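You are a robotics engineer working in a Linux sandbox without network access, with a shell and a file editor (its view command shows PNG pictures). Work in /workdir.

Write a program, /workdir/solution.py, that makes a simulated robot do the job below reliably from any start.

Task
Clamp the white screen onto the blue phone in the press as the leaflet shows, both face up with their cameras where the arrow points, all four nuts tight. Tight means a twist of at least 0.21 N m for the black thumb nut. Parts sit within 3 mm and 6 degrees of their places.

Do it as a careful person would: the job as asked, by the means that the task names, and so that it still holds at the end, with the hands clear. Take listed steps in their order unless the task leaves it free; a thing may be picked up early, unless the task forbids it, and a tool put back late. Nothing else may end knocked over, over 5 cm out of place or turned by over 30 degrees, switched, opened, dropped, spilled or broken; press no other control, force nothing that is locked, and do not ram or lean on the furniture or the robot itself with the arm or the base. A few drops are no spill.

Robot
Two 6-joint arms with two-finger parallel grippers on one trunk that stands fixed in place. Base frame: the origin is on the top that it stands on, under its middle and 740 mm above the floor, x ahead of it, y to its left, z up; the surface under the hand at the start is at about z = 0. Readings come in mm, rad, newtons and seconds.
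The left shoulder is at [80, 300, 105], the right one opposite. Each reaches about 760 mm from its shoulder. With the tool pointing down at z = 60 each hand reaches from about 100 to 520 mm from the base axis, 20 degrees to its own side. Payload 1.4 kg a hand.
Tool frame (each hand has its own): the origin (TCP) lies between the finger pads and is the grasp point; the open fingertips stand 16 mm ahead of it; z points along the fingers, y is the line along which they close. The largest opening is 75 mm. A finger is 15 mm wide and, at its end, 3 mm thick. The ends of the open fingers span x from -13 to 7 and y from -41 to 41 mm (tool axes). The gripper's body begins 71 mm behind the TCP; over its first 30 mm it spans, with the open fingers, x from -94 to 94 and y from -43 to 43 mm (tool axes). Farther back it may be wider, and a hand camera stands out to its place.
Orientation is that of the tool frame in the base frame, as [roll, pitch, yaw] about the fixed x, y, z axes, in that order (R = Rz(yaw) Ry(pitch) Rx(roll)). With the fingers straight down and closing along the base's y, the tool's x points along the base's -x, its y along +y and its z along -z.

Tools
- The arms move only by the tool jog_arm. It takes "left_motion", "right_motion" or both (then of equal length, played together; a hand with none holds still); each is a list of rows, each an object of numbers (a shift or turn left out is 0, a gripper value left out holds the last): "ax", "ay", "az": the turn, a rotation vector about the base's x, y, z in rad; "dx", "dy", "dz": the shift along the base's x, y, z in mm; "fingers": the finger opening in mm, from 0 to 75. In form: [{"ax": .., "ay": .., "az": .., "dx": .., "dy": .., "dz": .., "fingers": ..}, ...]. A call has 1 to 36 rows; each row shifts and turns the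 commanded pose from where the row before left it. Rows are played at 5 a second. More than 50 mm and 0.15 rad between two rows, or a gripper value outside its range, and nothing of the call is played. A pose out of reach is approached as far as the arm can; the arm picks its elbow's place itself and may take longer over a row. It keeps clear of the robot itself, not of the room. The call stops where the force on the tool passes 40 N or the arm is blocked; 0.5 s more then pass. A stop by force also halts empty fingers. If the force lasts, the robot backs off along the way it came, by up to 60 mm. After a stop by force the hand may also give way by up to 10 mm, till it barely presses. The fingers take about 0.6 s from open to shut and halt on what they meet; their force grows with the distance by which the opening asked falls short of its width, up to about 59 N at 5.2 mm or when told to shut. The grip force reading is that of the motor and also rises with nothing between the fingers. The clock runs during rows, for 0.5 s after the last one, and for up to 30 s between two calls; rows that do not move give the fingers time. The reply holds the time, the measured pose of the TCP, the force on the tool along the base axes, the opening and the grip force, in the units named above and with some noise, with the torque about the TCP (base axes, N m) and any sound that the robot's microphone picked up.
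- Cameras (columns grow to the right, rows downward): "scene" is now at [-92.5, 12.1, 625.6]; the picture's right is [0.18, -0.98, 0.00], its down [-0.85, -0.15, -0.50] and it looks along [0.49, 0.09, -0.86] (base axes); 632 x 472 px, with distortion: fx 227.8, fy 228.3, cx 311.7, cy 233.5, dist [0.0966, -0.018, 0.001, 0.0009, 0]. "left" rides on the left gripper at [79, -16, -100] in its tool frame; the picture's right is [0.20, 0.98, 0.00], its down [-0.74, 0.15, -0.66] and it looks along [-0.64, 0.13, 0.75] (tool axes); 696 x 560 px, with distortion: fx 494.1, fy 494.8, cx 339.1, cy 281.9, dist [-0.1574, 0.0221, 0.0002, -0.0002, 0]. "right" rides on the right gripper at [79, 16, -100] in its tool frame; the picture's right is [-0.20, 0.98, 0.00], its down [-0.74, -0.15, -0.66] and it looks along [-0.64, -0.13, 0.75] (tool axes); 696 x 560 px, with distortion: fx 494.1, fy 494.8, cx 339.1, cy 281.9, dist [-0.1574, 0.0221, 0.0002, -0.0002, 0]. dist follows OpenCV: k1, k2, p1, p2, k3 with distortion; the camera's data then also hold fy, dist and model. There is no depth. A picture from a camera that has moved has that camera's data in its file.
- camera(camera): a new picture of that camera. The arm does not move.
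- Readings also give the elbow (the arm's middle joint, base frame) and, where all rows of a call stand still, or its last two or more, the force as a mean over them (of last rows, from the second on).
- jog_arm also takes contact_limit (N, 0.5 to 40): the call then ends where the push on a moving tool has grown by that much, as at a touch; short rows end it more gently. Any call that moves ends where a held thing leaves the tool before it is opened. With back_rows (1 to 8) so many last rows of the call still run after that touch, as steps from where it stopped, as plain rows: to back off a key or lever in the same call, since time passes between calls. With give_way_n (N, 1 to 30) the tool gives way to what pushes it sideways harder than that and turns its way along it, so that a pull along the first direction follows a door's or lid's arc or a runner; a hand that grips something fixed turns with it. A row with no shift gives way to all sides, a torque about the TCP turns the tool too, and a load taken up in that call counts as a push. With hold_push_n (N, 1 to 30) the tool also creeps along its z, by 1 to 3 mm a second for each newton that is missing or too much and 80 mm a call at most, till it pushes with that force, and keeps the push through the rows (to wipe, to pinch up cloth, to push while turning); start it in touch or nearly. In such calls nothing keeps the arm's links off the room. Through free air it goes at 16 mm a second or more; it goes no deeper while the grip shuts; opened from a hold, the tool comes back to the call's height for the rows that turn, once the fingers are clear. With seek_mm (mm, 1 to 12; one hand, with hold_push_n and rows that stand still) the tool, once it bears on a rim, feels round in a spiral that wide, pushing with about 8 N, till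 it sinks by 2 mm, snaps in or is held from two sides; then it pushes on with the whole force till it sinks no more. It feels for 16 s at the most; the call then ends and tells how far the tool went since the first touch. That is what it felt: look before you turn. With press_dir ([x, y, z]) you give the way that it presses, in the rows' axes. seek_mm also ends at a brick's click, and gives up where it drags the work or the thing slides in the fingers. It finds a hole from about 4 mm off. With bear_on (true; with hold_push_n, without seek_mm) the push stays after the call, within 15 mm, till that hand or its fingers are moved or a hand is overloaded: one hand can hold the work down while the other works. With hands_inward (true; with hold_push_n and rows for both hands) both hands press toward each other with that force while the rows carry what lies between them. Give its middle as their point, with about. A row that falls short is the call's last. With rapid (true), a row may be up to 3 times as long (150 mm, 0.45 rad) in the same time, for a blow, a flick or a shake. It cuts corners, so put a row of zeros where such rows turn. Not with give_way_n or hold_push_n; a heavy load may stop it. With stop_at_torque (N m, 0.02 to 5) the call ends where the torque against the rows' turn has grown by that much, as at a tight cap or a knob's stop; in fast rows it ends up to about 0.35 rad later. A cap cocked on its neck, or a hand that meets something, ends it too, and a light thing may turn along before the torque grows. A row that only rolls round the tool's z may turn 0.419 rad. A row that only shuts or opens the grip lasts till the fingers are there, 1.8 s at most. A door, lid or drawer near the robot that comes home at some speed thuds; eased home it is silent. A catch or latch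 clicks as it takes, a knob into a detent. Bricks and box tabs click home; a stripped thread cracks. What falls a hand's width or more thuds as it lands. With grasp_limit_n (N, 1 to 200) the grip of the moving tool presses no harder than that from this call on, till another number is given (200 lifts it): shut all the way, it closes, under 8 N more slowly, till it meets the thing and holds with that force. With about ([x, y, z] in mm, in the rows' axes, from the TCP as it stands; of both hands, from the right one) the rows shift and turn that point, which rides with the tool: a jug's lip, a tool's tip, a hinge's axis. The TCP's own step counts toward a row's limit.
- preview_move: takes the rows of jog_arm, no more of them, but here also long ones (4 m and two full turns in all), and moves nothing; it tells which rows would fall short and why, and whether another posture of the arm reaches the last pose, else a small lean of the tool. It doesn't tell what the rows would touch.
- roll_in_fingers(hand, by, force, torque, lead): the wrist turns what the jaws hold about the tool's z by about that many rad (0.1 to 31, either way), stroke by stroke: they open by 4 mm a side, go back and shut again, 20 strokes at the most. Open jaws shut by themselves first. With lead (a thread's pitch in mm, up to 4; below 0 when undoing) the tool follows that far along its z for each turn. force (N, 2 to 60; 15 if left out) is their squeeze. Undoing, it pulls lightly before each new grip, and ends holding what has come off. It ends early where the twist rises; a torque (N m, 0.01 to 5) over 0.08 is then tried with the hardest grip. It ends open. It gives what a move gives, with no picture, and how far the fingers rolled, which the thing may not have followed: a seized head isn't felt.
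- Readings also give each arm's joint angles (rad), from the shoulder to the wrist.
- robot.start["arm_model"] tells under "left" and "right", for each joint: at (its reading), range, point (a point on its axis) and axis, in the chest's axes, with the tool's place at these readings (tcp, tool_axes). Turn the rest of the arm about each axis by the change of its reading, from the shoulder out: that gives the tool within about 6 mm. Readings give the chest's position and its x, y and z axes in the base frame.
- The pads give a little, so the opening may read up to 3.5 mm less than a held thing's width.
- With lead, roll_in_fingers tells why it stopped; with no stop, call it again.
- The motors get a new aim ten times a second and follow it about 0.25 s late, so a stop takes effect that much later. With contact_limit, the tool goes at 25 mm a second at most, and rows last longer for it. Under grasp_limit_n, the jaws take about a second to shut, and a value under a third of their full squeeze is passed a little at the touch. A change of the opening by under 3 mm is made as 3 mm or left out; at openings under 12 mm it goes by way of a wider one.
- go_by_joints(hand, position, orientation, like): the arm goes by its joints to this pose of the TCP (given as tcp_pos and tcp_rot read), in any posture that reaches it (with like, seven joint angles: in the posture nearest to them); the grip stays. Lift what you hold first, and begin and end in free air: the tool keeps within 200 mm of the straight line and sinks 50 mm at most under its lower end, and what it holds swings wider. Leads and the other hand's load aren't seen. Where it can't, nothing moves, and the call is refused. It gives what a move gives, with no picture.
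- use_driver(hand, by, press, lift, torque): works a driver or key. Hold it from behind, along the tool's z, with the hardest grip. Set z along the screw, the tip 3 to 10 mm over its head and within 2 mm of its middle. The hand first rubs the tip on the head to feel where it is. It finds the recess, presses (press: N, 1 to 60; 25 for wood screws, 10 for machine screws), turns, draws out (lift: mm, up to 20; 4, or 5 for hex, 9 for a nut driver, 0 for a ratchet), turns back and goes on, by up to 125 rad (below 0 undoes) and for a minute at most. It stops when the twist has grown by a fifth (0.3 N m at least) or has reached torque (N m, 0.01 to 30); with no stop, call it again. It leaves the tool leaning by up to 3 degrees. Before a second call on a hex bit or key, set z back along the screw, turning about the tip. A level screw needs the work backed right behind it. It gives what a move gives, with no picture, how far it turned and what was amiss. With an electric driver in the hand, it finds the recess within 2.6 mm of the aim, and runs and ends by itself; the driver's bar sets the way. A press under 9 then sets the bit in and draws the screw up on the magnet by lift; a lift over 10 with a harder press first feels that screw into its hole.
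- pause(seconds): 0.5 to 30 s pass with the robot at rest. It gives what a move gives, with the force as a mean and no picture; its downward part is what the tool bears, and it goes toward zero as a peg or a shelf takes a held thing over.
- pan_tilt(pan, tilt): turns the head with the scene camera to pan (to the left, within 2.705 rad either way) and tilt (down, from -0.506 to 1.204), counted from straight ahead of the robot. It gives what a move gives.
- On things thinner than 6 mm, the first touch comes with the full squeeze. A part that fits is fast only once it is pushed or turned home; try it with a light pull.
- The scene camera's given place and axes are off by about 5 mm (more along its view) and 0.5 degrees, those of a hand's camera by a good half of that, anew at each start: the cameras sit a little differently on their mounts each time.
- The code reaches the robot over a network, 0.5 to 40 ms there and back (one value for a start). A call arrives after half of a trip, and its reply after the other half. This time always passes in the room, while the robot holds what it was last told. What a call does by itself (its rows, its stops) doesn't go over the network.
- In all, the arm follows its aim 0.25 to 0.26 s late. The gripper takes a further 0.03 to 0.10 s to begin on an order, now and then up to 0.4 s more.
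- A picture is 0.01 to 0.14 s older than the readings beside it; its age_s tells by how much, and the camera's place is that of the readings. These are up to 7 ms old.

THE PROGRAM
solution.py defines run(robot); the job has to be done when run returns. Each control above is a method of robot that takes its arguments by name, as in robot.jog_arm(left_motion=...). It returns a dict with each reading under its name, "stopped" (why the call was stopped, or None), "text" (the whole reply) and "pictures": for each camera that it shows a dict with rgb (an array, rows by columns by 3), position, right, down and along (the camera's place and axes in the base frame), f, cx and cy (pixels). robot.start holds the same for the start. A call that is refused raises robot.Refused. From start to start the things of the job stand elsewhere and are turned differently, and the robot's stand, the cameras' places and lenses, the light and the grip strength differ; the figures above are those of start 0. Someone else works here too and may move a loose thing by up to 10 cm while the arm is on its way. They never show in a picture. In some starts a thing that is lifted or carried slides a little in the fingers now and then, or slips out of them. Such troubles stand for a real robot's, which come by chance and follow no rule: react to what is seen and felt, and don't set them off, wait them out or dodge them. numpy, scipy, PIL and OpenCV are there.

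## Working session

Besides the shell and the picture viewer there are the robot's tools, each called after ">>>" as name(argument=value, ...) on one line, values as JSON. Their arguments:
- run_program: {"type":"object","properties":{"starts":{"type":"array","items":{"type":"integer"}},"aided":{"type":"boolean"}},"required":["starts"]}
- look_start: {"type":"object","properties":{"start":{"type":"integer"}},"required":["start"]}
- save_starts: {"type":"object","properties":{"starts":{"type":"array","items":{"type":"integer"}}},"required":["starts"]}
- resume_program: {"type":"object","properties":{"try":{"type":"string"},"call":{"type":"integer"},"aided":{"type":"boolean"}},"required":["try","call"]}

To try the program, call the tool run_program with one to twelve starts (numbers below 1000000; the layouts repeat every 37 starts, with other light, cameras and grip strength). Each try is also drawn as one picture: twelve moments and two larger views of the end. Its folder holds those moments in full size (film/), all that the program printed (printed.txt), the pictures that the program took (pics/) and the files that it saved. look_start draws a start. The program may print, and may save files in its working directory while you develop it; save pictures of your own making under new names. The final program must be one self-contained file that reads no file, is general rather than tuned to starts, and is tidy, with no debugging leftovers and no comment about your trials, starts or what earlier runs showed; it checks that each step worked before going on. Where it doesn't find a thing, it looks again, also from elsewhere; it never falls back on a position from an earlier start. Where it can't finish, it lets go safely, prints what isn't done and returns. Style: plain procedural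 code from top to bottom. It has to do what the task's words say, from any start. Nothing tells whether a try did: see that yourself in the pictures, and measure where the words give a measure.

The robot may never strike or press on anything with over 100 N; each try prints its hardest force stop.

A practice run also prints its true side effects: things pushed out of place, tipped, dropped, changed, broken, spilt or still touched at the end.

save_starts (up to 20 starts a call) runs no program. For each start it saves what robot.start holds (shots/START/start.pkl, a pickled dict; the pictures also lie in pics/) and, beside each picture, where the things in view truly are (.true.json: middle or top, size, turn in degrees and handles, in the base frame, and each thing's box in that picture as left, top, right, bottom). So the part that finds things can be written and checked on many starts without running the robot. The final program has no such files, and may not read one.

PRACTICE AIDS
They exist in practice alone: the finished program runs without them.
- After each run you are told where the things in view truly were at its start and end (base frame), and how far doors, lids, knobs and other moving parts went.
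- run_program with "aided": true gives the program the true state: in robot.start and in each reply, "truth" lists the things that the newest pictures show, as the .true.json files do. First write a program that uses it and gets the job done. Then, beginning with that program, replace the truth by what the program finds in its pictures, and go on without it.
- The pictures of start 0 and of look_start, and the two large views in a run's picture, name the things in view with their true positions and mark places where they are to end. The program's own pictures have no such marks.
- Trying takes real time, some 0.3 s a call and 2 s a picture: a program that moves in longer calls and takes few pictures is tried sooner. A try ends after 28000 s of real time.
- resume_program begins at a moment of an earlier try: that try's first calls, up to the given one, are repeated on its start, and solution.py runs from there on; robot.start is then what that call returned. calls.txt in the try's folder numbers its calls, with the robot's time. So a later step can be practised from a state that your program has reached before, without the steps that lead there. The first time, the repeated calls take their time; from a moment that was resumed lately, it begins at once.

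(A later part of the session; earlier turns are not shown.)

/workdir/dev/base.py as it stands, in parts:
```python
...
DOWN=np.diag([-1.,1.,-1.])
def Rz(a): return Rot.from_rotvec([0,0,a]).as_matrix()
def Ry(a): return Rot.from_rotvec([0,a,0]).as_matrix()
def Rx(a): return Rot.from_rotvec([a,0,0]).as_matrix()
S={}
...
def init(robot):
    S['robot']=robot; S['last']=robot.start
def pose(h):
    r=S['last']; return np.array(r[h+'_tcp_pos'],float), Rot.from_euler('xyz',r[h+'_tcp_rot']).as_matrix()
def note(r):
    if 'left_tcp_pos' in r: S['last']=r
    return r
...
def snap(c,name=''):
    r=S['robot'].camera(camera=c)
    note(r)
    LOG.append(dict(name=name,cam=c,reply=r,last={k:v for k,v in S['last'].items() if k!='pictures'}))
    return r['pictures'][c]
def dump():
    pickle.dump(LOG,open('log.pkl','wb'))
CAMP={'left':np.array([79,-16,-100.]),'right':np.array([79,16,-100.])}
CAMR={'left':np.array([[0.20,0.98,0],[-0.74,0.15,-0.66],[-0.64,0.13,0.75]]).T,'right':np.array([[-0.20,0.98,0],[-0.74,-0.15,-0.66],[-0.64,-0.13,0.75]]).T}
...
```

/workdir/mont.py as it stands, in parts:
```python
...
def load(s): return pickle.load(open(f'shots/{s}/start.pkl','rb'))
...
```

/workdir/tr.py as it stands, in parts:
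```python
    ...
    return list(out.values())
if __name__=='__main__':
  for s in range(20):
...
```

>>> run_program(starts=[0], aided=true)

```text
start 0: the program ran to its end; ended at 11 s after 16 calls; force stops 0; side effects: none; picture: runs/004_start0/film.png
truly, at the start (base frame, mm): corner stop middle [557.0, 252.0, 7.0], turned 171.0 degrees; corner stop middle [176.0, 160.0, 7.0], turned 20.0 degrees; corner stop middle [358.0, 262.0, 7.0], turned -137.0 degrees; corner stop middle [170.0, -25.0, 7.0], turned -74.0 degrees; blue phone body middle [436.0, 255.0, 15.0], turned -89.0 degrees; white screen middle [440.0, 94.0, 12.0], turned -95.0 degrees; yellow foam pad middle [320.0, 432.0, 5.0], turned -42.0 degrees; red press plate middle [476.0, -317.0, 17.0], turned -5.0 degrees; rubber spring middle [173.0, 68.0, 6.0], turned 103.0 degrees; rubber spring middle [227.0, -330.0, 6.0], turned -16.0 degrees; rubber spring middle [318.0, -381.0, 6.0], turned 92.0 degrees; rubber spring middle [189.0, -194.0, 6.0], turned 2.0 degrees; black thumb nut middle [258.0, -209.0, 7.0], turned -111.0 degrees; black thumb nut middle [249.0, -8.0, 7.0], turned 90.0 degrees; black thumb nut middle [235.0, -109.0, 7.0], turned -70.0 degrees; black thumb nut middle [249.0, -274.0, 7.0], turned 168.0 degrees
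truly, at the end (base frame, mm): corner stop middle [557.0, 252.0, 7.0], turned 171.0 degrees; corner stop middle [176.0, 160.0, 7.0], turned 20.0 degrees; corner stop middle [358.0, 262.0, 7.0], turned -137.0 degrees; corner stop middle [170.0, -25.0, 7.0], turned -74.0 degrees; blue phone body middle [436.0, 255.0, 15.0], turned -89.0 degrees; white screen middle [440.0, 94.0, 12.0], turned -95.0 degrees; yellow foam pad middle [320.0, 432.0, 5.0], turned -42.0 degrees; red press plate middle [476.0, -317.0, 17.0], turned -5.0 degrees; rubber spring middle [173.0, 68.0, 6.0], turned 103.0 degrees; rubber spring middle [227.0, -330.0, 6.0], turned -16.0 degrees; rubber spring middle [318.0, -381.0, 6.0], turned 92.0 degrees; rubber spring middle [189.0, -194.0, 6.0], turned 2.0 degrees; black thumb nut middle [258.0, -209.0, 7.0], turned -111.0 degrees; black thumb nut middle [249.0, -8.0, 7.0], turned 90.0 degrees; black thumb nut middle [235.0, -109.0, 7.0], turned -70.0 degrees; black thumb nut middle [249.0, -274.0, 7.0], turned 168.0 degrees
/workdir/runs/004_start0 ['.link', 'solution.py', 'printed.txt', 'pics']
clock: 0.8
left_tcp_pos: [398.4, 296.0, 154.7]
left_tcp_rot: [-3.134, 0.007, -3.14]
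left_wrist_force: [-1.9, -0.5, -0.6]
left_wrist_torque: [0.03, -0.01, 0.0]
left_finger_gap: 75.1
left_grip_force: 0.0
left_joint angles: [0.007, 0.445, 0.0, 1.157, 1.531, 1.564, 0.009]
left_elbow: [193.9, 299.2, 343.1]
left hand out of reach, approached as far as the arm can: row 1 (row 1: joint 4 at its end (1 is at the shoulder); short by 16.0 mm and 0.0 rad)
right_tcp_pos: [398.3, -297.2, 131.0]
right_tcp_rot: [3.136, 0.002, 3.135]
right_wrist_force: [-0.9, -0.7, -0.8]
right_wrist_torque: [-0.03, -0.01, -0.02]
right_finger_gap: 75.1
right_grip_force: 0.1
right_joint angles: [0.003, 0.433, 0.0, 1.271, 1.435, 1.566, 0.01]
right_elbow: [190.9, -300.1, 345.1]
left joints allow a turn about the tool's z of: [2.094, -2.094]
chest position: [0.1, 0.0, 104.9]
chest axes: [[1.0, 0.0, 0.0], [0.0, 1.0, 0.0], [0.0, 0.0, 1.0]]
head pan, tilt: [0.178, 1.045]
['stopped', 'text', 'clock', 'left_tcp_pos', 'left_tcp_rot', 'left_wrist_force', 'left_wrist_torque', 'left_finger_gap', 'left_grip_force', 'left_joint angles', 'left_elbow', 'left hand out of reach, approached as far as the arm can', 'right_tcp_pos', 'right_tcp_rot', 'right_wrist_force', 'right_wrist_torque', 'right_finger_gap', 'right_grip_force', 'right_joint angles', 'right_elbow', "left joints allow a turn about the tool's z of", 'chest position', 'chest axes', 'head pan, tilt', 'truth', 'pictures'] []
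[398.4 296.1 154.7] 1.7
[398.4 296.1 154.7] 2.7
[398.4 296.1 154.7] 3.6
goto left [484.5 161.1 249.3] err [-81.6 127.5 -90.4] [ 1.97 18.28 13.11] F [-0.2, 0.7, -2.0] None t 4.3
goto left [479.5  41.1 249.3] err [-67.3 210.7 -79.5] [ 1.47 15.16 11.18] F [0.5, 0.6, -0.5] None t 5.3
goto left [479.5 -58.9 249.3] err [-62.9 289.3 -75. ] [ 1.07 13.77 10.32] F [-5.7, 0.9, -3.4] None t 6.1
goto left [444.5 -58.9 159.3] err [-11.3 109.    3.8] [0.13 4.6  3.93] F [-4.4, 3.4, -1.3] None t 7.9
goto left [444.5  41.1 159.3] err [-1.8 -0.6 -1.2] [0.37 0.67 0.38] F [-1.7, 0.8, -3.2] None t 9.1
goto left [444.5 161.1 159.3] err [ 0.3  1.2 -0.7] [ 0.15 -0.39  0.11] F [4.9, -1.3, 2.0] None t 10.7
taken ['stopped', 'text', 'taken', 'truth', 'pictures']
7.670573472976685
```

```bash
cd /workdir; ls -la runs/004_start0 runs/004_start0/pics; cat runs/004_start0/calls.txt | cut -c1-250; cat > sheet.py <<'E'
import sys,cv2,numpy as np,glob
def sheet(files,out,cols=3,scale=1.0,rot=False):
    ims=[]
    for f in files:
        im=cv2.imread(f) if isinstance(f,str) else f
        if rot: im=im[::-1,::-1].copy()
        if scale!=1: im=cv2.resize(im,None,fx=scale,fy=scale,interpolation=cv2.INTER_AREA if scale<1 else cv2.INTER_CUBIC)
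        if isinstance(f,str): cv2.putText(im,f.split('/')[-1][:-4],(5,18),0,0.6,(0,255,255),2)
        ims.append(im)
    H=max(i.shape[0] for i in ims);W=max(i.shape[1] for i in ims)
    ims=[np.pad(i,((0,H-i.shape[0]),(0,W-i.shape[1]),(0,0))) for i in ims]
    while len(ims)%cols: ims.append(ims[0]*0)
    cv2.imwrite(out,np.vstack([np.hstack(ims[i:i+cols]) for i in range(0,len(ims),cols)]))
if __name__=='__main__':
    import argparse
    a=argparse.ArgumentParser();a.add_argument('files',nargs='+');a.add_argument('-o',default='v/s.png');a.add_argument('-c',type=int,default=3);a.add_argument('-s',type=float,default=1);a.add_argument('-r',action='store_true')
    a=a.parse_args(); sheet(a.files,a.o,a.c,a.s,a.r)
E
python3 sheet.py runs/004_start0/pics/0{1,0}[1-9]_left.png -r 2>&1 | tail -1; python3 sheet.py $(ls runs/004_start0/pics/*left.png | tail -6) -r
```

```text
runs/004_start0:
total 7760
drwxr-xr-x 4 agent agent    4096 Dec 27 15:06 .
drwxr-xr-x 4 agent agent    4096 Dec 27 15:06 ..
-rw-r--r-- 1 agent agent     259 Jan  1  1970 calls.txt
drwxr-xr-x 2 agent agent    4096 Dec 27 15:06 film
-rw-r--r-- 1 agent agent  854925 Jan  1  1970 film.png
-rw-r--r-- 1 agent agent 7059273 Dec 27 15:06 log.pkl
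drwxr-xr-x 2 agent agent    4096 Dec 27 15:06 pics
-rw-r--r-- 1 agent agent    2293 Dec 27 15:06 printed.txt
-rw-r--r-- 1 agent agent    2748 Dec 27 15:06 solution.py

runs/004_start0/pics:
total 4932
drwxr-xr-x 2 agent agent   4096 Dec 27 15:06 .
drwxr-xr-x 4 agent agent   4096 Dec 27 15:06 ..
-rw-r--r-- 1 agent agent    273 Jan  1  1970 000_left.json
-rw-r--r-- 1 agent agent 556433 Jan  1  1970 000_left.png
-rw-r--r-- 1 agent agent    276 Jan  1  1970 000_right.json
-rw-r--r-- 1 agent agent 569391 Jan  1  1970 000_right.png
-rw-r--r-- 1 agent agent    268 Jan  1  1970 000_scene.json
-rw-r--r-- 1 agent agent 449638 Jan  1  1970 000_scene.png
-rw-r--r-- 1 agent agent    275 Jan  1  1970 006_left.json
-rw-r--r-- 1 agent agent 559186 Jan  1  1970 006_left.png
-rw-r--r-- 1 agent agent    275 Jan  1  1970 009_left.json
-rw-r--r-- 1 agent agent 564585 Jan  1  1970 009_left.png
-rw-r--r-- 1 agent agent    271 Jan  1  1970 011_left.json
-rw-r--r-- 1 agent agent 564419 Jan  1  1970 011_left.png
-rw-r--r-- 1 agent agent    275 Jan  1  1970 013_left.json
-rw-r--r-- 1 agent agent 580645 Jan  1  1970 013_left.png
-rw-r--r-- 1 agent agent    273 Jan  1  1970 015_left.json
-rw-r--r-- 1 agent agent 575768 Jan  1  1970 015_left.png
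-rw-r--r-- 1 agent agent    275 Jan  1  1970 018_left.json
-rw-r--r-- 1 agent agent 573058 Jan  1  1970 018_left.png
1 0.8 s jog_arm
2 1.7 s jog_arm
3 2.7 s jog_arm
4 3.6 s jog_arm
5 4.3 s jog_arm
6 4.4 s camera
7 5.3 s jog_arm
8 5.4 s camera
9 6.1 s jog_arm
10 6.2 s camera
11 7.9 s jog_arm
12 7.9 s camera
13 9.1 s jog_arm
14 9.1 s camera
15 10.7 s jog_arm
16 10.7 s camera
```

View /workdir/v/s.png

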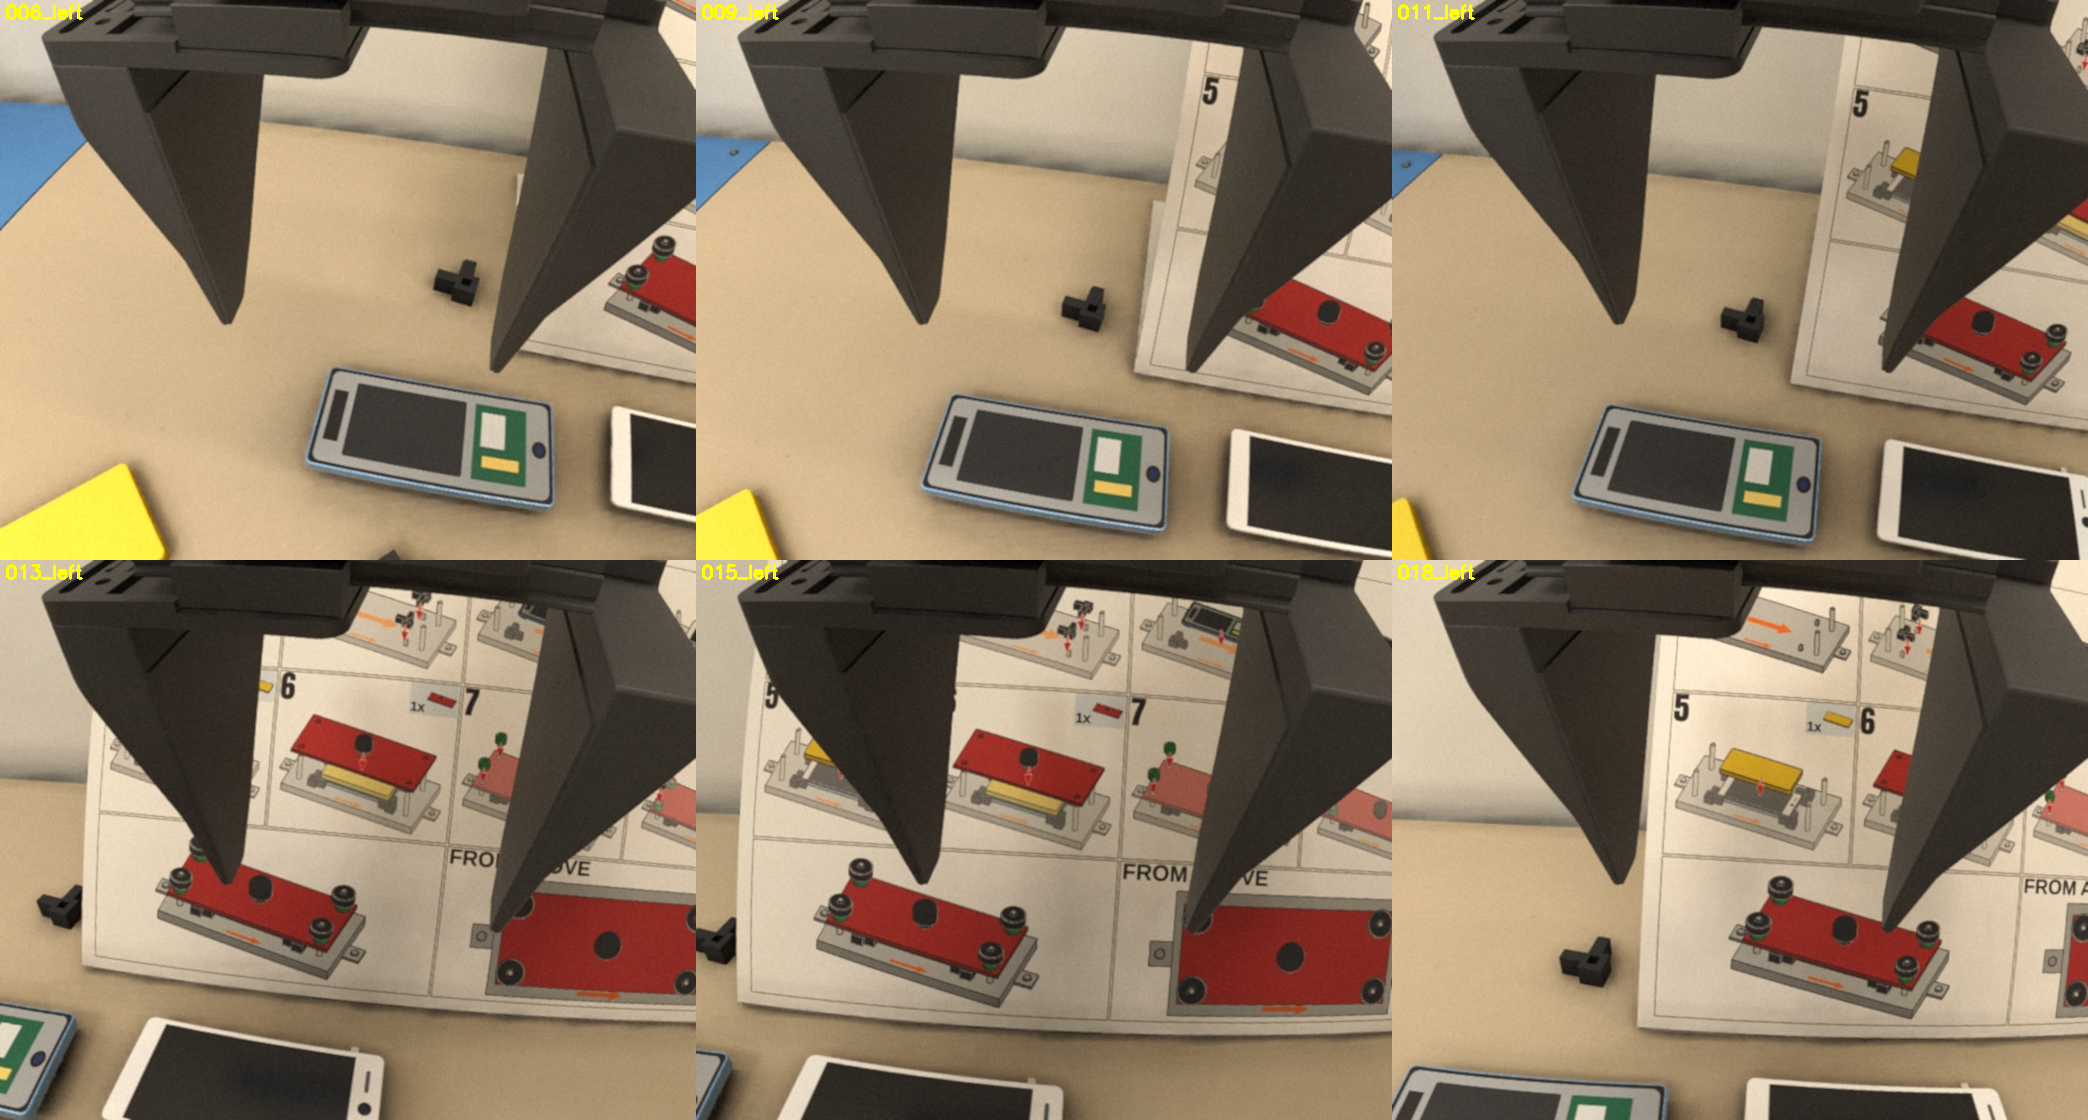

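```bash
cd /workdir; cat > dev/kin.py <<'E'
JI=[0,1,3,4,5,6]
ARM={}
def arm_init(start):
    for h in ('left','right'):
        m=start['arm_model'][h]
        ax=np.array(m['axis'])[JI]; ax/=np.linalg.norm(ax,axis=1)[:,None]
        c=np.array(start['chest position'])
        U,_,Vt=np.linalg.svd(np.array(m['tool_axes']).T)
        ARM[h]=dict(at=np.array(m['at'])[JI],lim=np.array(m['range'])[JI],pt=np.array(m['point'])[JI]+c,ax=ax,tcp=np.array(m['tcp'])+c,R=U@Vt)
def rodr(a,t):
    K=np.array([[0,-a[2],a[1]],[a[2],0,-a[0]],[-a[1],a[0],0]])
    return np.eye(3)+np.sin(t)*K+(1-np.cos(t))*K@K
def fk(h,q):
    a=ARM[h]; R=np.eye(3); t=np.zeros(3); P=[];A=[]
    for i in range(6):
        P.append(R@a['pt'][i]+t); A.append(R@a['ax'][i])
        Ri=rodr(a['ax'][i],q[i]-a['at'][i])
        t=R@(a['pt'][i]-Ri@a['pt'][i])+t; R=R@Ri
    return R@a['tcp']+t,R@a['R'],np.array(P),np.array(A)
def jac(h,q):
    p,R,P,A=fk(h,q)
    return p,R,np.vstack([np.cross(A,p-P).T,A.T])
def ik(h,p,R,q0=None):
    a=ARM[h]; q=np.array(a['at'] if q0 is None else q0,float)
    if q0 is None:
        s=1 if h=='left' else -1
        q=np.array([-s*np.arctan2(p[1]-a['pt'][0][1],p[0]-a['pt'][0][0]),0.5,1.1,1.2,1.57,0])
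    W=np.array([1,1,1,200,200,200.])
    for it in range(60):
        pc,Rc,J=jac(h,q)
        e=np.r_[p-pc,cv2.Rodrigues(R@Rc.T)[0].ravel()]*W
        if np.abs(e).max()<0.05: break
        J=J*W[:,None]
        dq=np.linalg.solve(J.T@J+25*np.eye(6),J.T@e)
        q=q+dq*min(1,0.5/np.abs(dq).max())
    margin=np.minimum(q-a['lim'][:,0],a['lim'][:,1]-q)
    return q,(margin.min() if np.abs(e).max()<0.5 else -9)
def joints(h): return np.array(S['last'][h+'_joint angles'])[JI]
E
cat > t1.py <<'E'
exec(open('dev/base.py').read()); exec(open('dev/kin.py').read())
np.set_printoptions(precision=2,suppress=True,linewidth=200)
st=pickle.load(open('shots/0/start.pkl','rb')); arm_init(st)
L=pickle.load(open('runs/004_start0/log.pkl','rb'))
for l in L:
    q=np.array(l['last']['left_joint angles'])[JI]; p,R,_,_=fk('left',q)
    print(q,p-l['last']['left_tcp_pos'],np.degrees(Rot.from_matrix(R@Rot.from_euler('xyz',l['last']['left_tcp_rot']).as_matrix().T).as_rotvec()))
    pic=l['reply']['pictures']['left']; Rt=Rot.from_euler('xyz',l['last']['left_tcp_rot']).as_matrix()
    print('  cam',Rt.T@(pic['position']-l['last']['left_tcp_pos']),Rt.T@pic['right'],Rt.T@pic['along'])
for tilt in (0,0.2,0.4,0.6,-0.3):
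  print('tilt',tilt)
  for r in range(60,760,50):
    zs=[z for z in range(0,500,10) if ik('left',np.array([60+r,300,z]),Ry(-tilt)@DOWN)[1]>0.02]
    print(r,(min(zs),max(zs)) if zs else None,end='; ')
  print()
E
python3 t1.py
```

```text
[0.03 0.45 1.13 1.53 1.56 0.01] [ 0.31 -0.08  0.03] [-0.03 -0.09 -0.02]
  cam [ 79.19 -16.8  -99.18] [ 0.2   0.98 -0.  ] [-0.64  0.13  0.75]
[0.12 0.46 1.07 1.53 1.56 0.07] [-0.01 -0.03 -0.1 ] [ 0.08 -0.05  0.  ]
  cam [ 79.   -16.57 -99.03] [ 0.2   0.98 -0.  ] [-0.64  0.13  0.75]
[0.18 0.47 1.03 1.53 1.56 0.11] [0.3  0.12 0.11] [ 0.01 -0.12 -0.04]
  cam [ 79.31 -16.77 -99.  ] [0.2  0.98 0.  ] [-0.64  0.13  0.75]
[0.59 0.75 0.61 1.52 1.66 0.4 ] [0.19 0.22 0.43] [-0.02  0.01  0.03]
  cam [ 79.33 -17.   -99.32] [ 0.2   0.98 -0.  ] [-0.64  0.13  0.76]
[0.61 0.72 0.7  1.41 1.69 0.35] [ 0.07 -0.    0.14] [-0.11 -0.03  0.11]
  cam [ 79.09 -16.75 -98.98] [0.2  0.98 0.  ] [-0.64  0.13  0.75]
[0.35 0.39 1.23 1.18 1.61 0.09] [ 0.35  0.33 -0.12] [0.04 0.01 0.06]
  cam [ 79.21 -16.98 -99.42] [ 0.2   0.98 -0.  ] [-0.64  0.13  0.76]
tilt 0
60 (0, 110); 110 (0, 140); 160 (0, 160); 210 (0, 170); 260 (0, 170); 310 (0, 160); 360 (0, 130); 410 (0, 90); 460 (0, 20); 510 None; 560 None; 610 None; 660 None; 710 None; 
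tilt 0.2
60 (0, 120); 110 (0, 170); 160 (0, 200); 210 (0, 210); 260 (0, 210); 310 (0, 210); 360 (0, 190); 410 (0, 170); 460 (0, 120); 510 (0, 30); 560 None; 610 None; 660 None; 710 None; 
tilt 0.4
60 (0, 140); 110 (0, 200); 160 (0, 230); 210 (0, 250); 260 (0, 260); 310 (0, 260); 360 (0, 250); 410 (0, 230); 460 (0, 200); 510 (0, 140); 560 (0, 40); 610 None; 660 None; 710 None; 
tilt 0.6
60 (50, 170); 110 (0, 240); 160 (0, 280); 210 (0, 300); 260 (0, 320); 310 (0, 320); 360 (0, 310); 410 (0, 290); 460 (0, 260); 510 (0, 220); 560 (0, 150); 610 (0, 40); 660 None; 710 None; 
tilt -0.3
60 (0, 100); 110 (0, 110); 160 (0, 120); 210 (0, 110); 260 (0, 100); 310 (0, 70); 360 (0, 20); 410 None; 460 None; 510 None; 560 None; 610 None; 660 None; 710 None; 
```

```bash
cd /workdir; cat dev/base.py dev/kin.py > solution.py; cat >> solution.py <<'E'
def look(h,tgt,d,tilt,yaw=None,pix=(340,130),name=''):
    tgt=np.array(tgt,float)
    s=1 if h=='left' else -1
    if yaw is None: yaw=np.arctan2(tgt[1]-300*s,tgt[0]-60)
    R=Rz(yaw)@Ry(-tilt)@DOWN
    ray=np.array([(pix[0]-339)/494,(pix[1]-282)/494,1]); ray/=np.linalg.norm(ray)
    p=tgt-R@CAMR[h]@ray*d-R@CAMP[h]
    q,m=ik(h,p,R)
    print(name,'margin',round(m,2),np.round(p))
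    if m<0.02: return
    g(h,p,R); snap(h,name)
def g(h,p,R,**k):
    r=robot_().go_by_joints(hand=h,position=[float(x) for x in p],orientation=[float(x) for x in Rot.from_matrix(R).as_euler('xyz')]); note(r)
    p1,R1=pose(h); print('  err',np.round(p1-p,1),np.round(np.degrees(Rot.from_matrix(R1@R.T).as_rotvec()),2),r['clock'])
def robot_(): return S['robot']
def run(robot):
    init(robot); arm_init(robot.start)
    h='left'
    for tgt in [(645,170,195),(645,70,195),(645,-30,195)]:
        look(h,tgt,200,0.9,yaw=-0.2,name='leaf',pix=(340,150))
    g(h,[350,330,140],DOWN)
    h='right'
    for tgt in [(645,-130,195),(590,-130,120),(590,-30,120),(550,-80,50)]:
        look(h,tgt,200,0.9 if tgt[2]>100 else 0.6,yaw=0.2,name='leaf',pix=(340,150))
    dump()
E
```

```text
(no output)
```

>>> run_program(starts=[0])

```text
start 0: the program ran to its end; ended at 7 s after 13 calls; force stops 0; side effects: none; picture: runs/005_start0/film.png
truly, at the start (base frame, mm): corner stop middle [557.0, 252.0, 7.0], turned 171.0 degrees; corner stop middle [176.0, 160.0, 7.0], turned 20.0 degrees; corner stop middle [358.0, 262.0, 7.0], turned -137.0 degrees; corner stop middle [170.0, -25.0, 7.0], turned -74.0 degrees; blue phone body middle [436.0, 255.0, 15.0], turned -89.0 degrees; white screen middle [440.0, 94.0, 12.0], turned -95.0 degrees; yellow foam pad middle [320.0, 432.0, 5.0], turned -42.0 degrees; red press plate middle [476.0, -317.0, 17.0], turned -5.0 degrees; rubber spring middle [173.0, 68.0, 6.0], turned 103.0 degrees; rubber spring middle [227.0, -330.0, 6.0], turned -16.0 degrees; rubber spring middle [318.0, -381.0, 6.0], turned 92.0 degrees; rubber spring middle [189.0, -194.0, 6.0], turned 2.0 degrees; black thumb nut middle [258.0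, -209.0, 7.0], turned -111.0 degrees; black thumb nut middle [249.0, -8.0, 7.0], turned 90.0 degrees; black thumb nut middle [235.0, -109.0, 7.0], turned -70.0 degrees; black thumb nut middle [249.0, -274.0, 7.0], turned 168.0 degrees
truly, at the end (base frame, mm): corner stop middle [557.0, 252.0, 7.0], turned 171.0 degrees; corner stop middle [176.0, 160.0, 7.0], turned 20.0 degrees; corner stop middle [358.0, 262.0, 7.0], turned -137.0 degrees; corner stop middle [170.0, -25.0, 7.0], turned -74.0 degrees; blue phone body middle [436.0, 255.0, 15.0], turned -89.0 degrees; white screen middle [440.0, 94.0, 12.0], turned -95.0 degrees; yellow foam pad middle [320.0, 432.0, 5.0], turned -42.0 degrees; red press plate middle [476.0, -317.0, 17.0], turned -5.0 degrees; rubber spring middle [173.0, 68.0, 6.0], turned 103.0 degrees; rubber spring middle [227.0, -330.0, 6.0], turned -16.0 degrees; rubber spring middle [189.0, -194.0, 6.0], turned 2.0 degrees; black thumb nut middle [258.0, -209.0, 7.0], turned -111.0 degrees; black thumb nut middle [249.0, -8.0, 7.0], turned 90.0 degrees; black thumb nut middle [235.0, -109.0, 7.0], turned -70.0 degrees; black thumb nut middle [249.0, -274.0, 7.0], turned 168.0 degrees; leaflet middle [598.0, 1.0, 133.0], turned -92.0 degrees
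leaf margin 0.78 [580. 181. 239.]
  err [ 0.1 -0.2 -0.5] [ 0.07  0.04 -0.25] 1.0
leaf margin 0.65 [580.  81. 239.]
  err [ 0.2 -0.3  2. ] [-0.12 -0.33 -0.45] 2.0
leaf margin -9 [580. -19. 239.]
  err [ 0.4  0.4 -0.5] [ 0.49 -0.11  0.09] 3.3
leaf margin 0.75 [ 580. -142.  239.]
  err [ 0.5 -0.5  0.6] [-0.03 -0.12  0.08] 4.3
leaf margin 1.15 [ 525. -142.  164.]
  err [-0.1  0.  -1.7] [-0.15  0.26  0.55] 5.5
leaf margin 1.06 [525. -42. 164.]
  err [0.5 0.4 0.9] [ 0.04 -0.11  0.34] 6.5
leaf margin 0.81 [501. -89. 112.]
  err [1.  0.2 1.6] [ 0.03 -0.52 -0.08] 7.3
```

```bash
cd /workdir; python3 sheet.py $(ls runs/005_start0/pics/*.png | tail -6) -r
```

```text
(no output)
```

View /workdir/v/s.png

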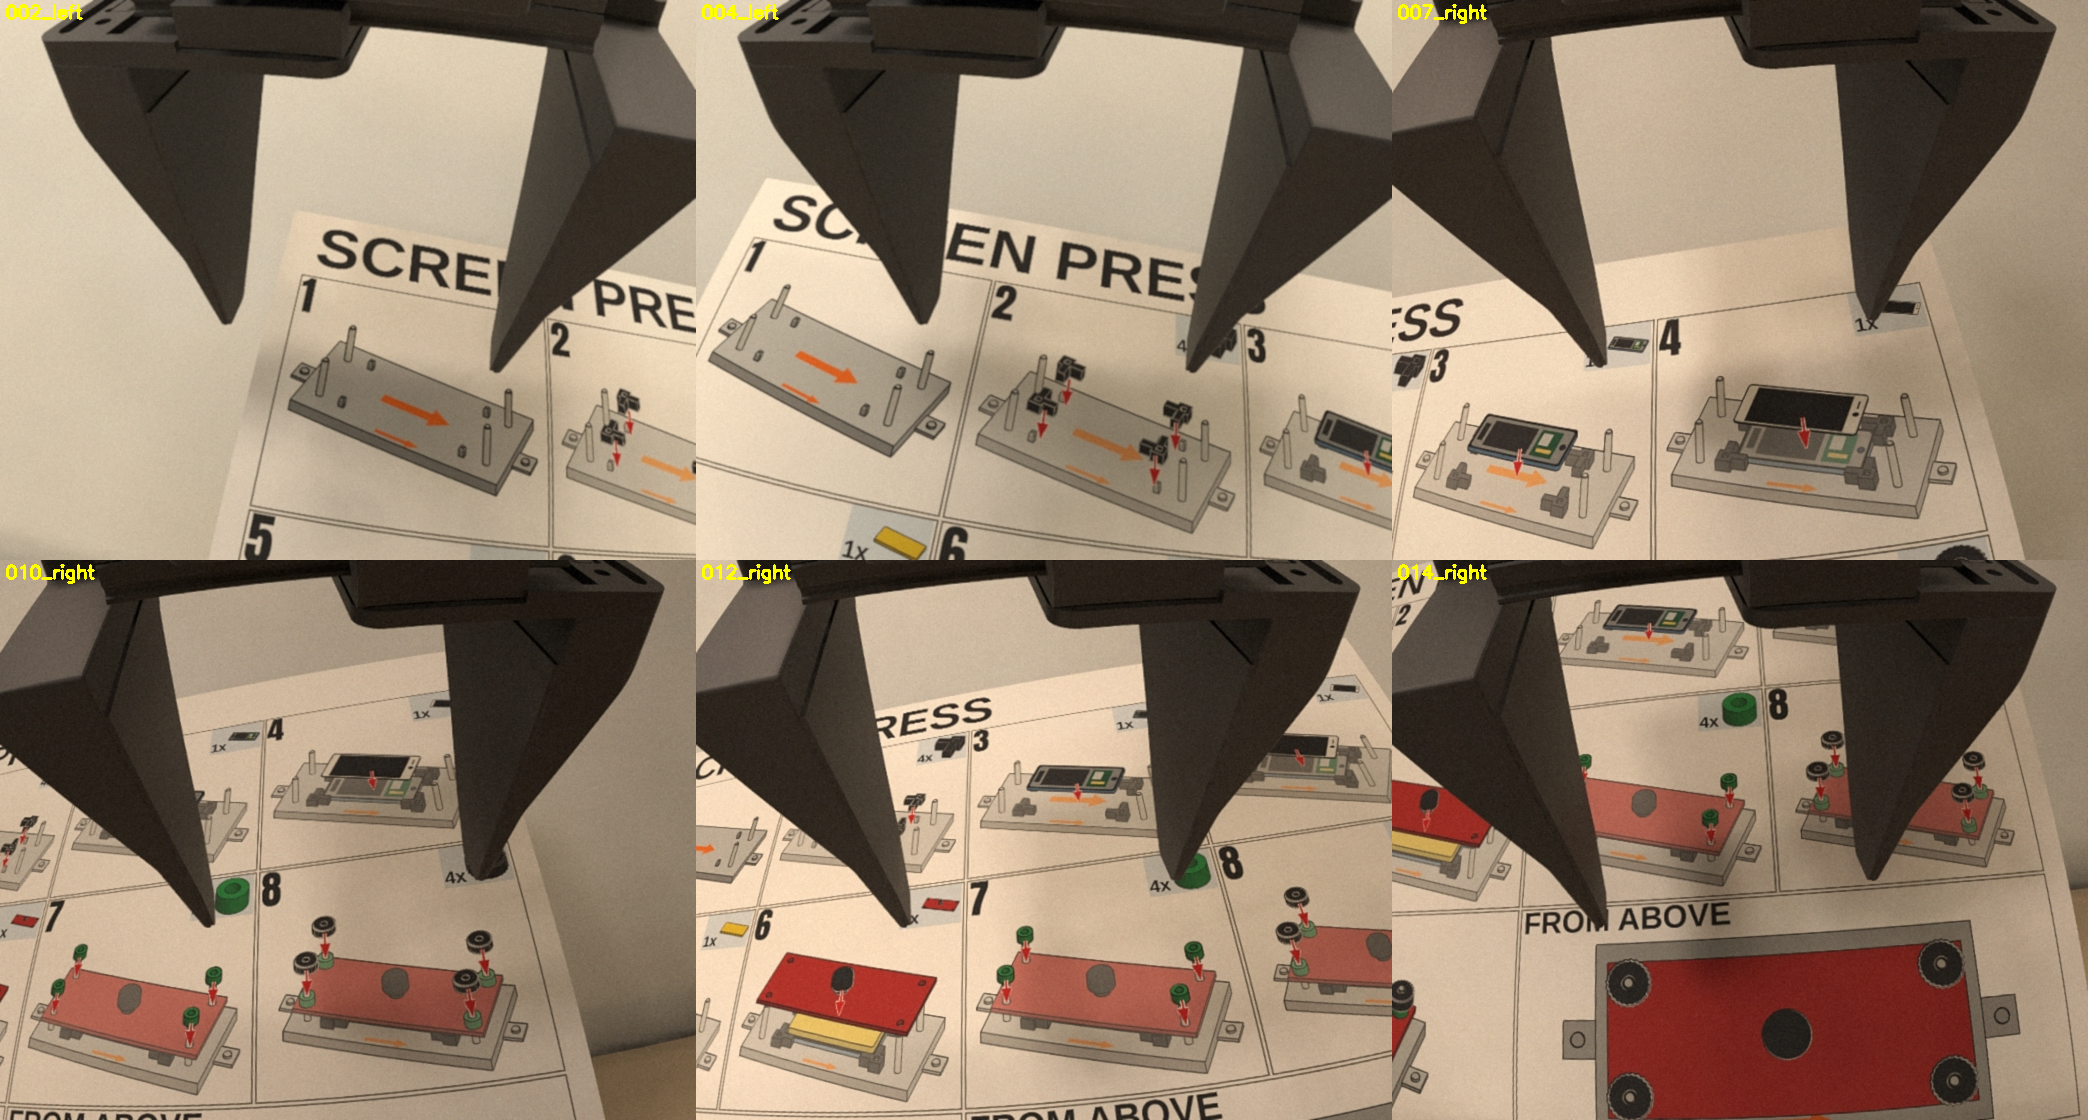

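```bash
cd /workdir; cat > dev/expl.py <<'E'
def look(h,tgt,d,tilt,yaw=None,pix=(340,130),name='',side=0):
    tgt=np.array(tgt,float)
    s=1 if h=='left' else -1
    y0=np.arctan2(tgt[1]-300*s,tgt[0]-60)
    yaw=y0+(yaw or 0)
    R=Rz(yaw)@Ry(-tilt)@Rx(side)@DOWN
    ray=np.array([(pix[0]-339)/494,(pix[1]-282)/494,1]); ray/=np.linalg.norm(ray)
    p=tgt-R@CAMR[h]@ray*d-R@CAMP[h]
    q,m=ik(h,p,R)
    print(name,'margin',round(m,2),np.round(p))
    if m<0.02: return
    g(h,p,R); snap(h,name)
def g(h,p,R,**k):
    r=S['robot'].go_by_joints(hand=h,position=[float(x) for x in p],orientation=[float(x) for x in Rot.from_matrix(R).as_euler('xyz')]); note(r)
    p1,R1=pose(h); print('  err',np.round(p1-p,1),np.round(np.degrees(Rot.from_matrix(R1@R.T).as_rotvec()),2),r['clock'])
E
cat dev/base.py dev/kin.py dev/expl.py > solution.py; cat >> solution.py <<'E'
def run(robot):
    init(robot); arm_init(robot.start)
    h='left'
    g(h,[300,250,150],DOWN)
    for tgt,d,tilt,yaw in [((335,40,20),260,0.0,0),((335,40,20),260,0.1,0.7),((335,40,20),260,0.1,-0.7),((330,130,20),190,0,0),((330,130,20),190,0,0.8),((330,130,20),190,0,-0.8),((330,130,20),190,0,1.5),((330,130,20),190,-0.2,0),((330,-40,20),230,0.3,0)]:
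        look(h,tgt,d,tilt,yaw,name='press',pix=(340,150))
    g(h,[250,250,150],DOWN)
    for tilt,yaw in [(0,0),(0,0.8),(0,1.6),(0,-0.8),(0,-1.6),(-0.4,0)]:
        look(h,(176,160,7),170,tilt,yaw,name='stop',pix=(340,150))
    g(h,[300,330,140],DOWN)
    h='right'
    g(h,[300,-250,150],DOWN)
    for tgt,d,tilt,yaw in [((335,20,20),260,0.1,0),((335,20,20),260,0.1,0.7),((335,20,20),260,0.1,-0.7),((330,-60,20),190,0,0),((330,-60,20),190,0,0.8),((330,-60,20),190,0,-0.8),((330,-60,20),190,0,-1.5),((330,-60,20),190,-0.2,0)]:
        look(h,tgt,d,tilt,yaw,name='press',pix=(340,150))
    for tilt,yaw in [(0,0),(0.4,0),(-0.4,0)]:
        look(h,(258,-209,7),170,tilt,yaw,name='nut',pix=(340,150))
    for tilt,yaw in [(0,0),(0.4,0),(-0.4,0)]:
        look(h,(227,-330,7),170,tilt,yaw,name='spring',pix=(340,150))
    dump()
E
```

```text
(no output)
```

>>> run_program(starts=[0])

```text
start 0: the program crashed; ended at 33 s after 53 calls; force stops 0; side effects: none; picture: runs/006_start0/film.png
truly, at the start (base frame, mm): corner stop middle [557.0, 252.0, 7.0], turned 171.0 degrees; corner stop middle [176.0, 160.0, 7.0], turned 20.0 degrees; corner stop middle [358.0, 262.0, 7.0], turned -137.0 degrees; corner stop middle [170.0, -25.0, 7.0], turned -74.0 degrees; blue phone body middle [436.0, 255.0, 15.0], turned -89.0 degrees; white screen middle [440.0, 94.0, 12.0], turned -95.0 degrees; yellow foam pad middle [320.0, 432.0, 5.0], turned -42.0 degrees; red press plate middle [476.0, -317.0, 17.0], turned -5.0 degrees; rubber spring middle [173.0, 68.0, 6.0], turned 103.0 degrees; rubber spring middle [227.0, -330.0, 6.0], turned -16.0 degrees; rubber spring middle [318.0, -381.0, 6.0], turned 92.0 degrees; rubber spring middle [189.0, -194.0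, 6.0], turned 2.0 degrees; black thumb nut middle [258.0, -209.0, 7.0], turned -111.0 degrees; black thumb nut middle [249.0, -8.0, 7.0], turned 90.0 degrees; black thumb nut middle [235.0, -109.0, 7.0], turned -70.0 degrees; black thumb nut middle [249.0, -274.0, 7.0], turned 168.0 degrees
truly, at the end (base frame, mm): corner stop middle [557.0, 252.0, 7.0], turned 171.0 degrees; corner stop middle [176.0, 160.0, 7.0], turned 20.0 degrees; corner stop middle [358.0, 262.0, 7.0], turned -137.0 degrees; corner stop middle [170.0, -25.0, 7.0], turned -74.0 degrees; blue phone body middle [436.0, 255.0, 15.0], turned -89.0 degrees; white screen middle [440.0, 94.0, 12.0], turned -95.0 degrees; yellow foam pad middle [320.0, 432.0, 5.0], turned -42.0 degrees; red press plate middle [476.0, -317.0, 17.0], turned -5.0 degrees; rubber spring middle [173.0, 68.0, 6.0], turned 103.0 degrees; rubber spring middle [227.0, -330.0, 6.0], turned -16.0 degrees; rubber spring middle [318.0, -381.0, 6.0], turned 92.0 degrees; rubber spring middle [189.0, -194.0, 6.0], turned 2.0 degrees; black thumb nut middle [258.0, -209.0, 7.0], turned -111.0 degrees; black thumb nut middle [249.0, -8.0, 7.0], turned 90.0 degrees; black thumb nut middle [235.0, -109.0, 7.0], turned -70.0 degrees; black thumb nut middle [249.0, -274.0, 7.0], turned 168.0 degrees
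] 10.7
  err [ 0.8  1.2 -0.1] [ 0.21 -0.17 -0.38] 11.9
stop margin 0.48 [181. 156.  59.]
  err [ 0.3 -0.3  0.9] [-0.06  0.07  0.47] 13.1
stop margin 0.47 [182. 160.  59.]
  err [ 0.8 -0.4 -0.3] [-0.1  -0.11 -0.21] 14.1
stop margin 0.43 [180. 165.  59.]
  err [ 1.  -0.5 -0.3] [-0.15 -0.14 -0.32] 15.1
stop margin 0.47 [176. 154.  59.]
  err [-0.5  1.  -0.1] [0.31 0.17 0.36] 16.6
stop margin 0.44 [171. 155.  59.]
  err [ 0.1 -1.4  0.6] [-0.23 -0.04  0.25] 17.6
stop margin 0.2 [193. 140.  53.]
  err [-0.6 -0.7  1. ] [-0.33  0.31 -0.25] 18.9
  err [ 1.6 -0.1 -1.2] [-0.09 -0.23  0.09] 20.3
  err [ 0.3  1.1 -0.1] [0.21 0.11 0.09] 21.3
press margin 0.07 [301. -10. 149.]
  err [0.2 0.8 0.4] [ 0.59 -0.02 -0.38] 22.5
press margin 0.04 [328. -25. 149.]
  err [ 0.5 -0.4  0.3] [ 0.06 -0.21 -0.15] 23.6
press margin 0.02 [289.  19. 149.]
press margin 0.22 [328. -61.  90.]
  err [-0.   0.2 -0.2] [-0.08  0.23  0.34] 24.6
press margin 0.25 [330. -62.  90.]
  err [-1.   0.1 -0.6] [-0.15  0.39 -0.06] 25.6
press margin 0.25 [328. -60.  90.]
  err [-0.2  0.4  0.5] [-0.08  0.18  0.22] 26.9
press margin 0.29 [328. -58.  90.]
  err [-0.6  0.4 -0.9] [-0.15  0.31  0.27] 28.0
press margin -0.12 [339. -52.  89.]
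nut margin 0.48 [ 264. -208.   59.]
  err [ 0.2 -0.6 -0. ] [-0.1   0.14 -0.59] 29.2
nut margin 0.6 [ 245. -216.   57.]
  err [-0.1  0.4 -0.1] [-0.02  0.24 -0.03] 30.3
nut margin 0.14 [ 282. -200.   53.]
  err [ 0.2  0.  -0.1] [-0.25 -0.43 -0.02] 31.8
spring margin 0.47 [ 233. -333.   59.]
  err [ 0.3 -0.7  0.5] [-0.2   0.04 -0.11] 33.0
spring margin 0.5 [ 212. -329.   57.]
Traceback (most recent call last):
  File "solution.py", line 113, in run
    look(h,(227,-330,7),170,tilt,yaw,name='spring',pix=(340,150))
    ~~~~^^^^^^^^^^^^^^^^^^^^^^^^^^^^^^^^^^^^^^^^^^^^^^^^^^^^^^^^^
  File "solution.py", line 92, in look
    g(h,p,R); snap(h,name)
    ~^^^^^^^
  File "solution.py", line 94, in g
    r=S['robot'].go_by_joints(hand=h,position=[float(x) for x in p],orientation=[float(x) for x in Rot.from_matrix(R).as_euler('xyz')]); note(r)
Refused: it found no way there; nothing moved
```

```bash
cd /workdir; head -24 runs/006_start0/printed.txt; ls runs/006_start0/pics/*.png | xargs -n1 basename | tr '\n' ' '; python3 sheet.py $(ls runs/006_start0/pics/*.png | tail -n +4 | head -9) -r
```

```text
  err [ 0.3 -0.7 -0.1] [-0.32  0.23 -0.21] 1.0
press margin -0.02 [307.  57. 153.]
press margin 0.11 [290.  36. 149.]
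  err [ 0.2 -0.7 -0. ] [-0.39 -0.15 -0.28] 2.2
press margin 0.13 [323.  84. 149.]
  err [ 0.4  0.2 -0.3] [ 0.25 -0.18  0.41] 3.5
press margin 0.3 [328. 130.  90.]
  err [-0.4 -0.5  0.5] [ 0.04  0.11 -0.21] 4.5
press margin 0.31 [328. 129.  90.]
  err [-0.6 -0.4 -0.6] [ 0.15  0.27 -0.43] 5.6
press margin 0.31 [329. 132.  90.]
  err [-0.3  0.1 -0.4] [0.07 0.23 0.19] 6.9
press margin 0.34 [329. 128.  90.]
  err [-1.3  0.  -0.6] [ 0.12  0.17 -0.26] 8.4
press margin 0.03 [340. 123.  89.]
  err [ 0.4 -0.5  0. ] [-0.11 -0.34  0.34] 9.7
press margin 0.5 [296.  -4. 115.]
  err [ 0.1  0.  -0.6] [ 0.1   0.05 -0.16] 10.7
  err [ 0.8  1.2 -0.1] [ 0.21 -0.17 -0.38] 11.9
stop margin 0.48 [181. 156.  59.]
  err [ 0.3 -0.3  0.9] [-0.06  0.07  0.47] 13.1
stop margin 0.47 [182. 160.  59.]
  err [ 0.8 -0.4 -0.3] [-0.1  -0.11 -0.21] 14.1
stop margin 0.43 [180. 165.  59.]
000_left.png 000_right.png 000_scene.png 003_left.png 005_left.png 007_left.png 010_left.png 012_left.png 014_left.png 016_left.png 019_left.png 022_left.png 024_left.png 026_left.png 029_left.png 031_left.png 033_left.png 038_right.png 040_right.png 042_right.png 044_right.png 046_right.png 049_right.png 051_right.png 053_right.png 055_right.png 057_right.png 
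```

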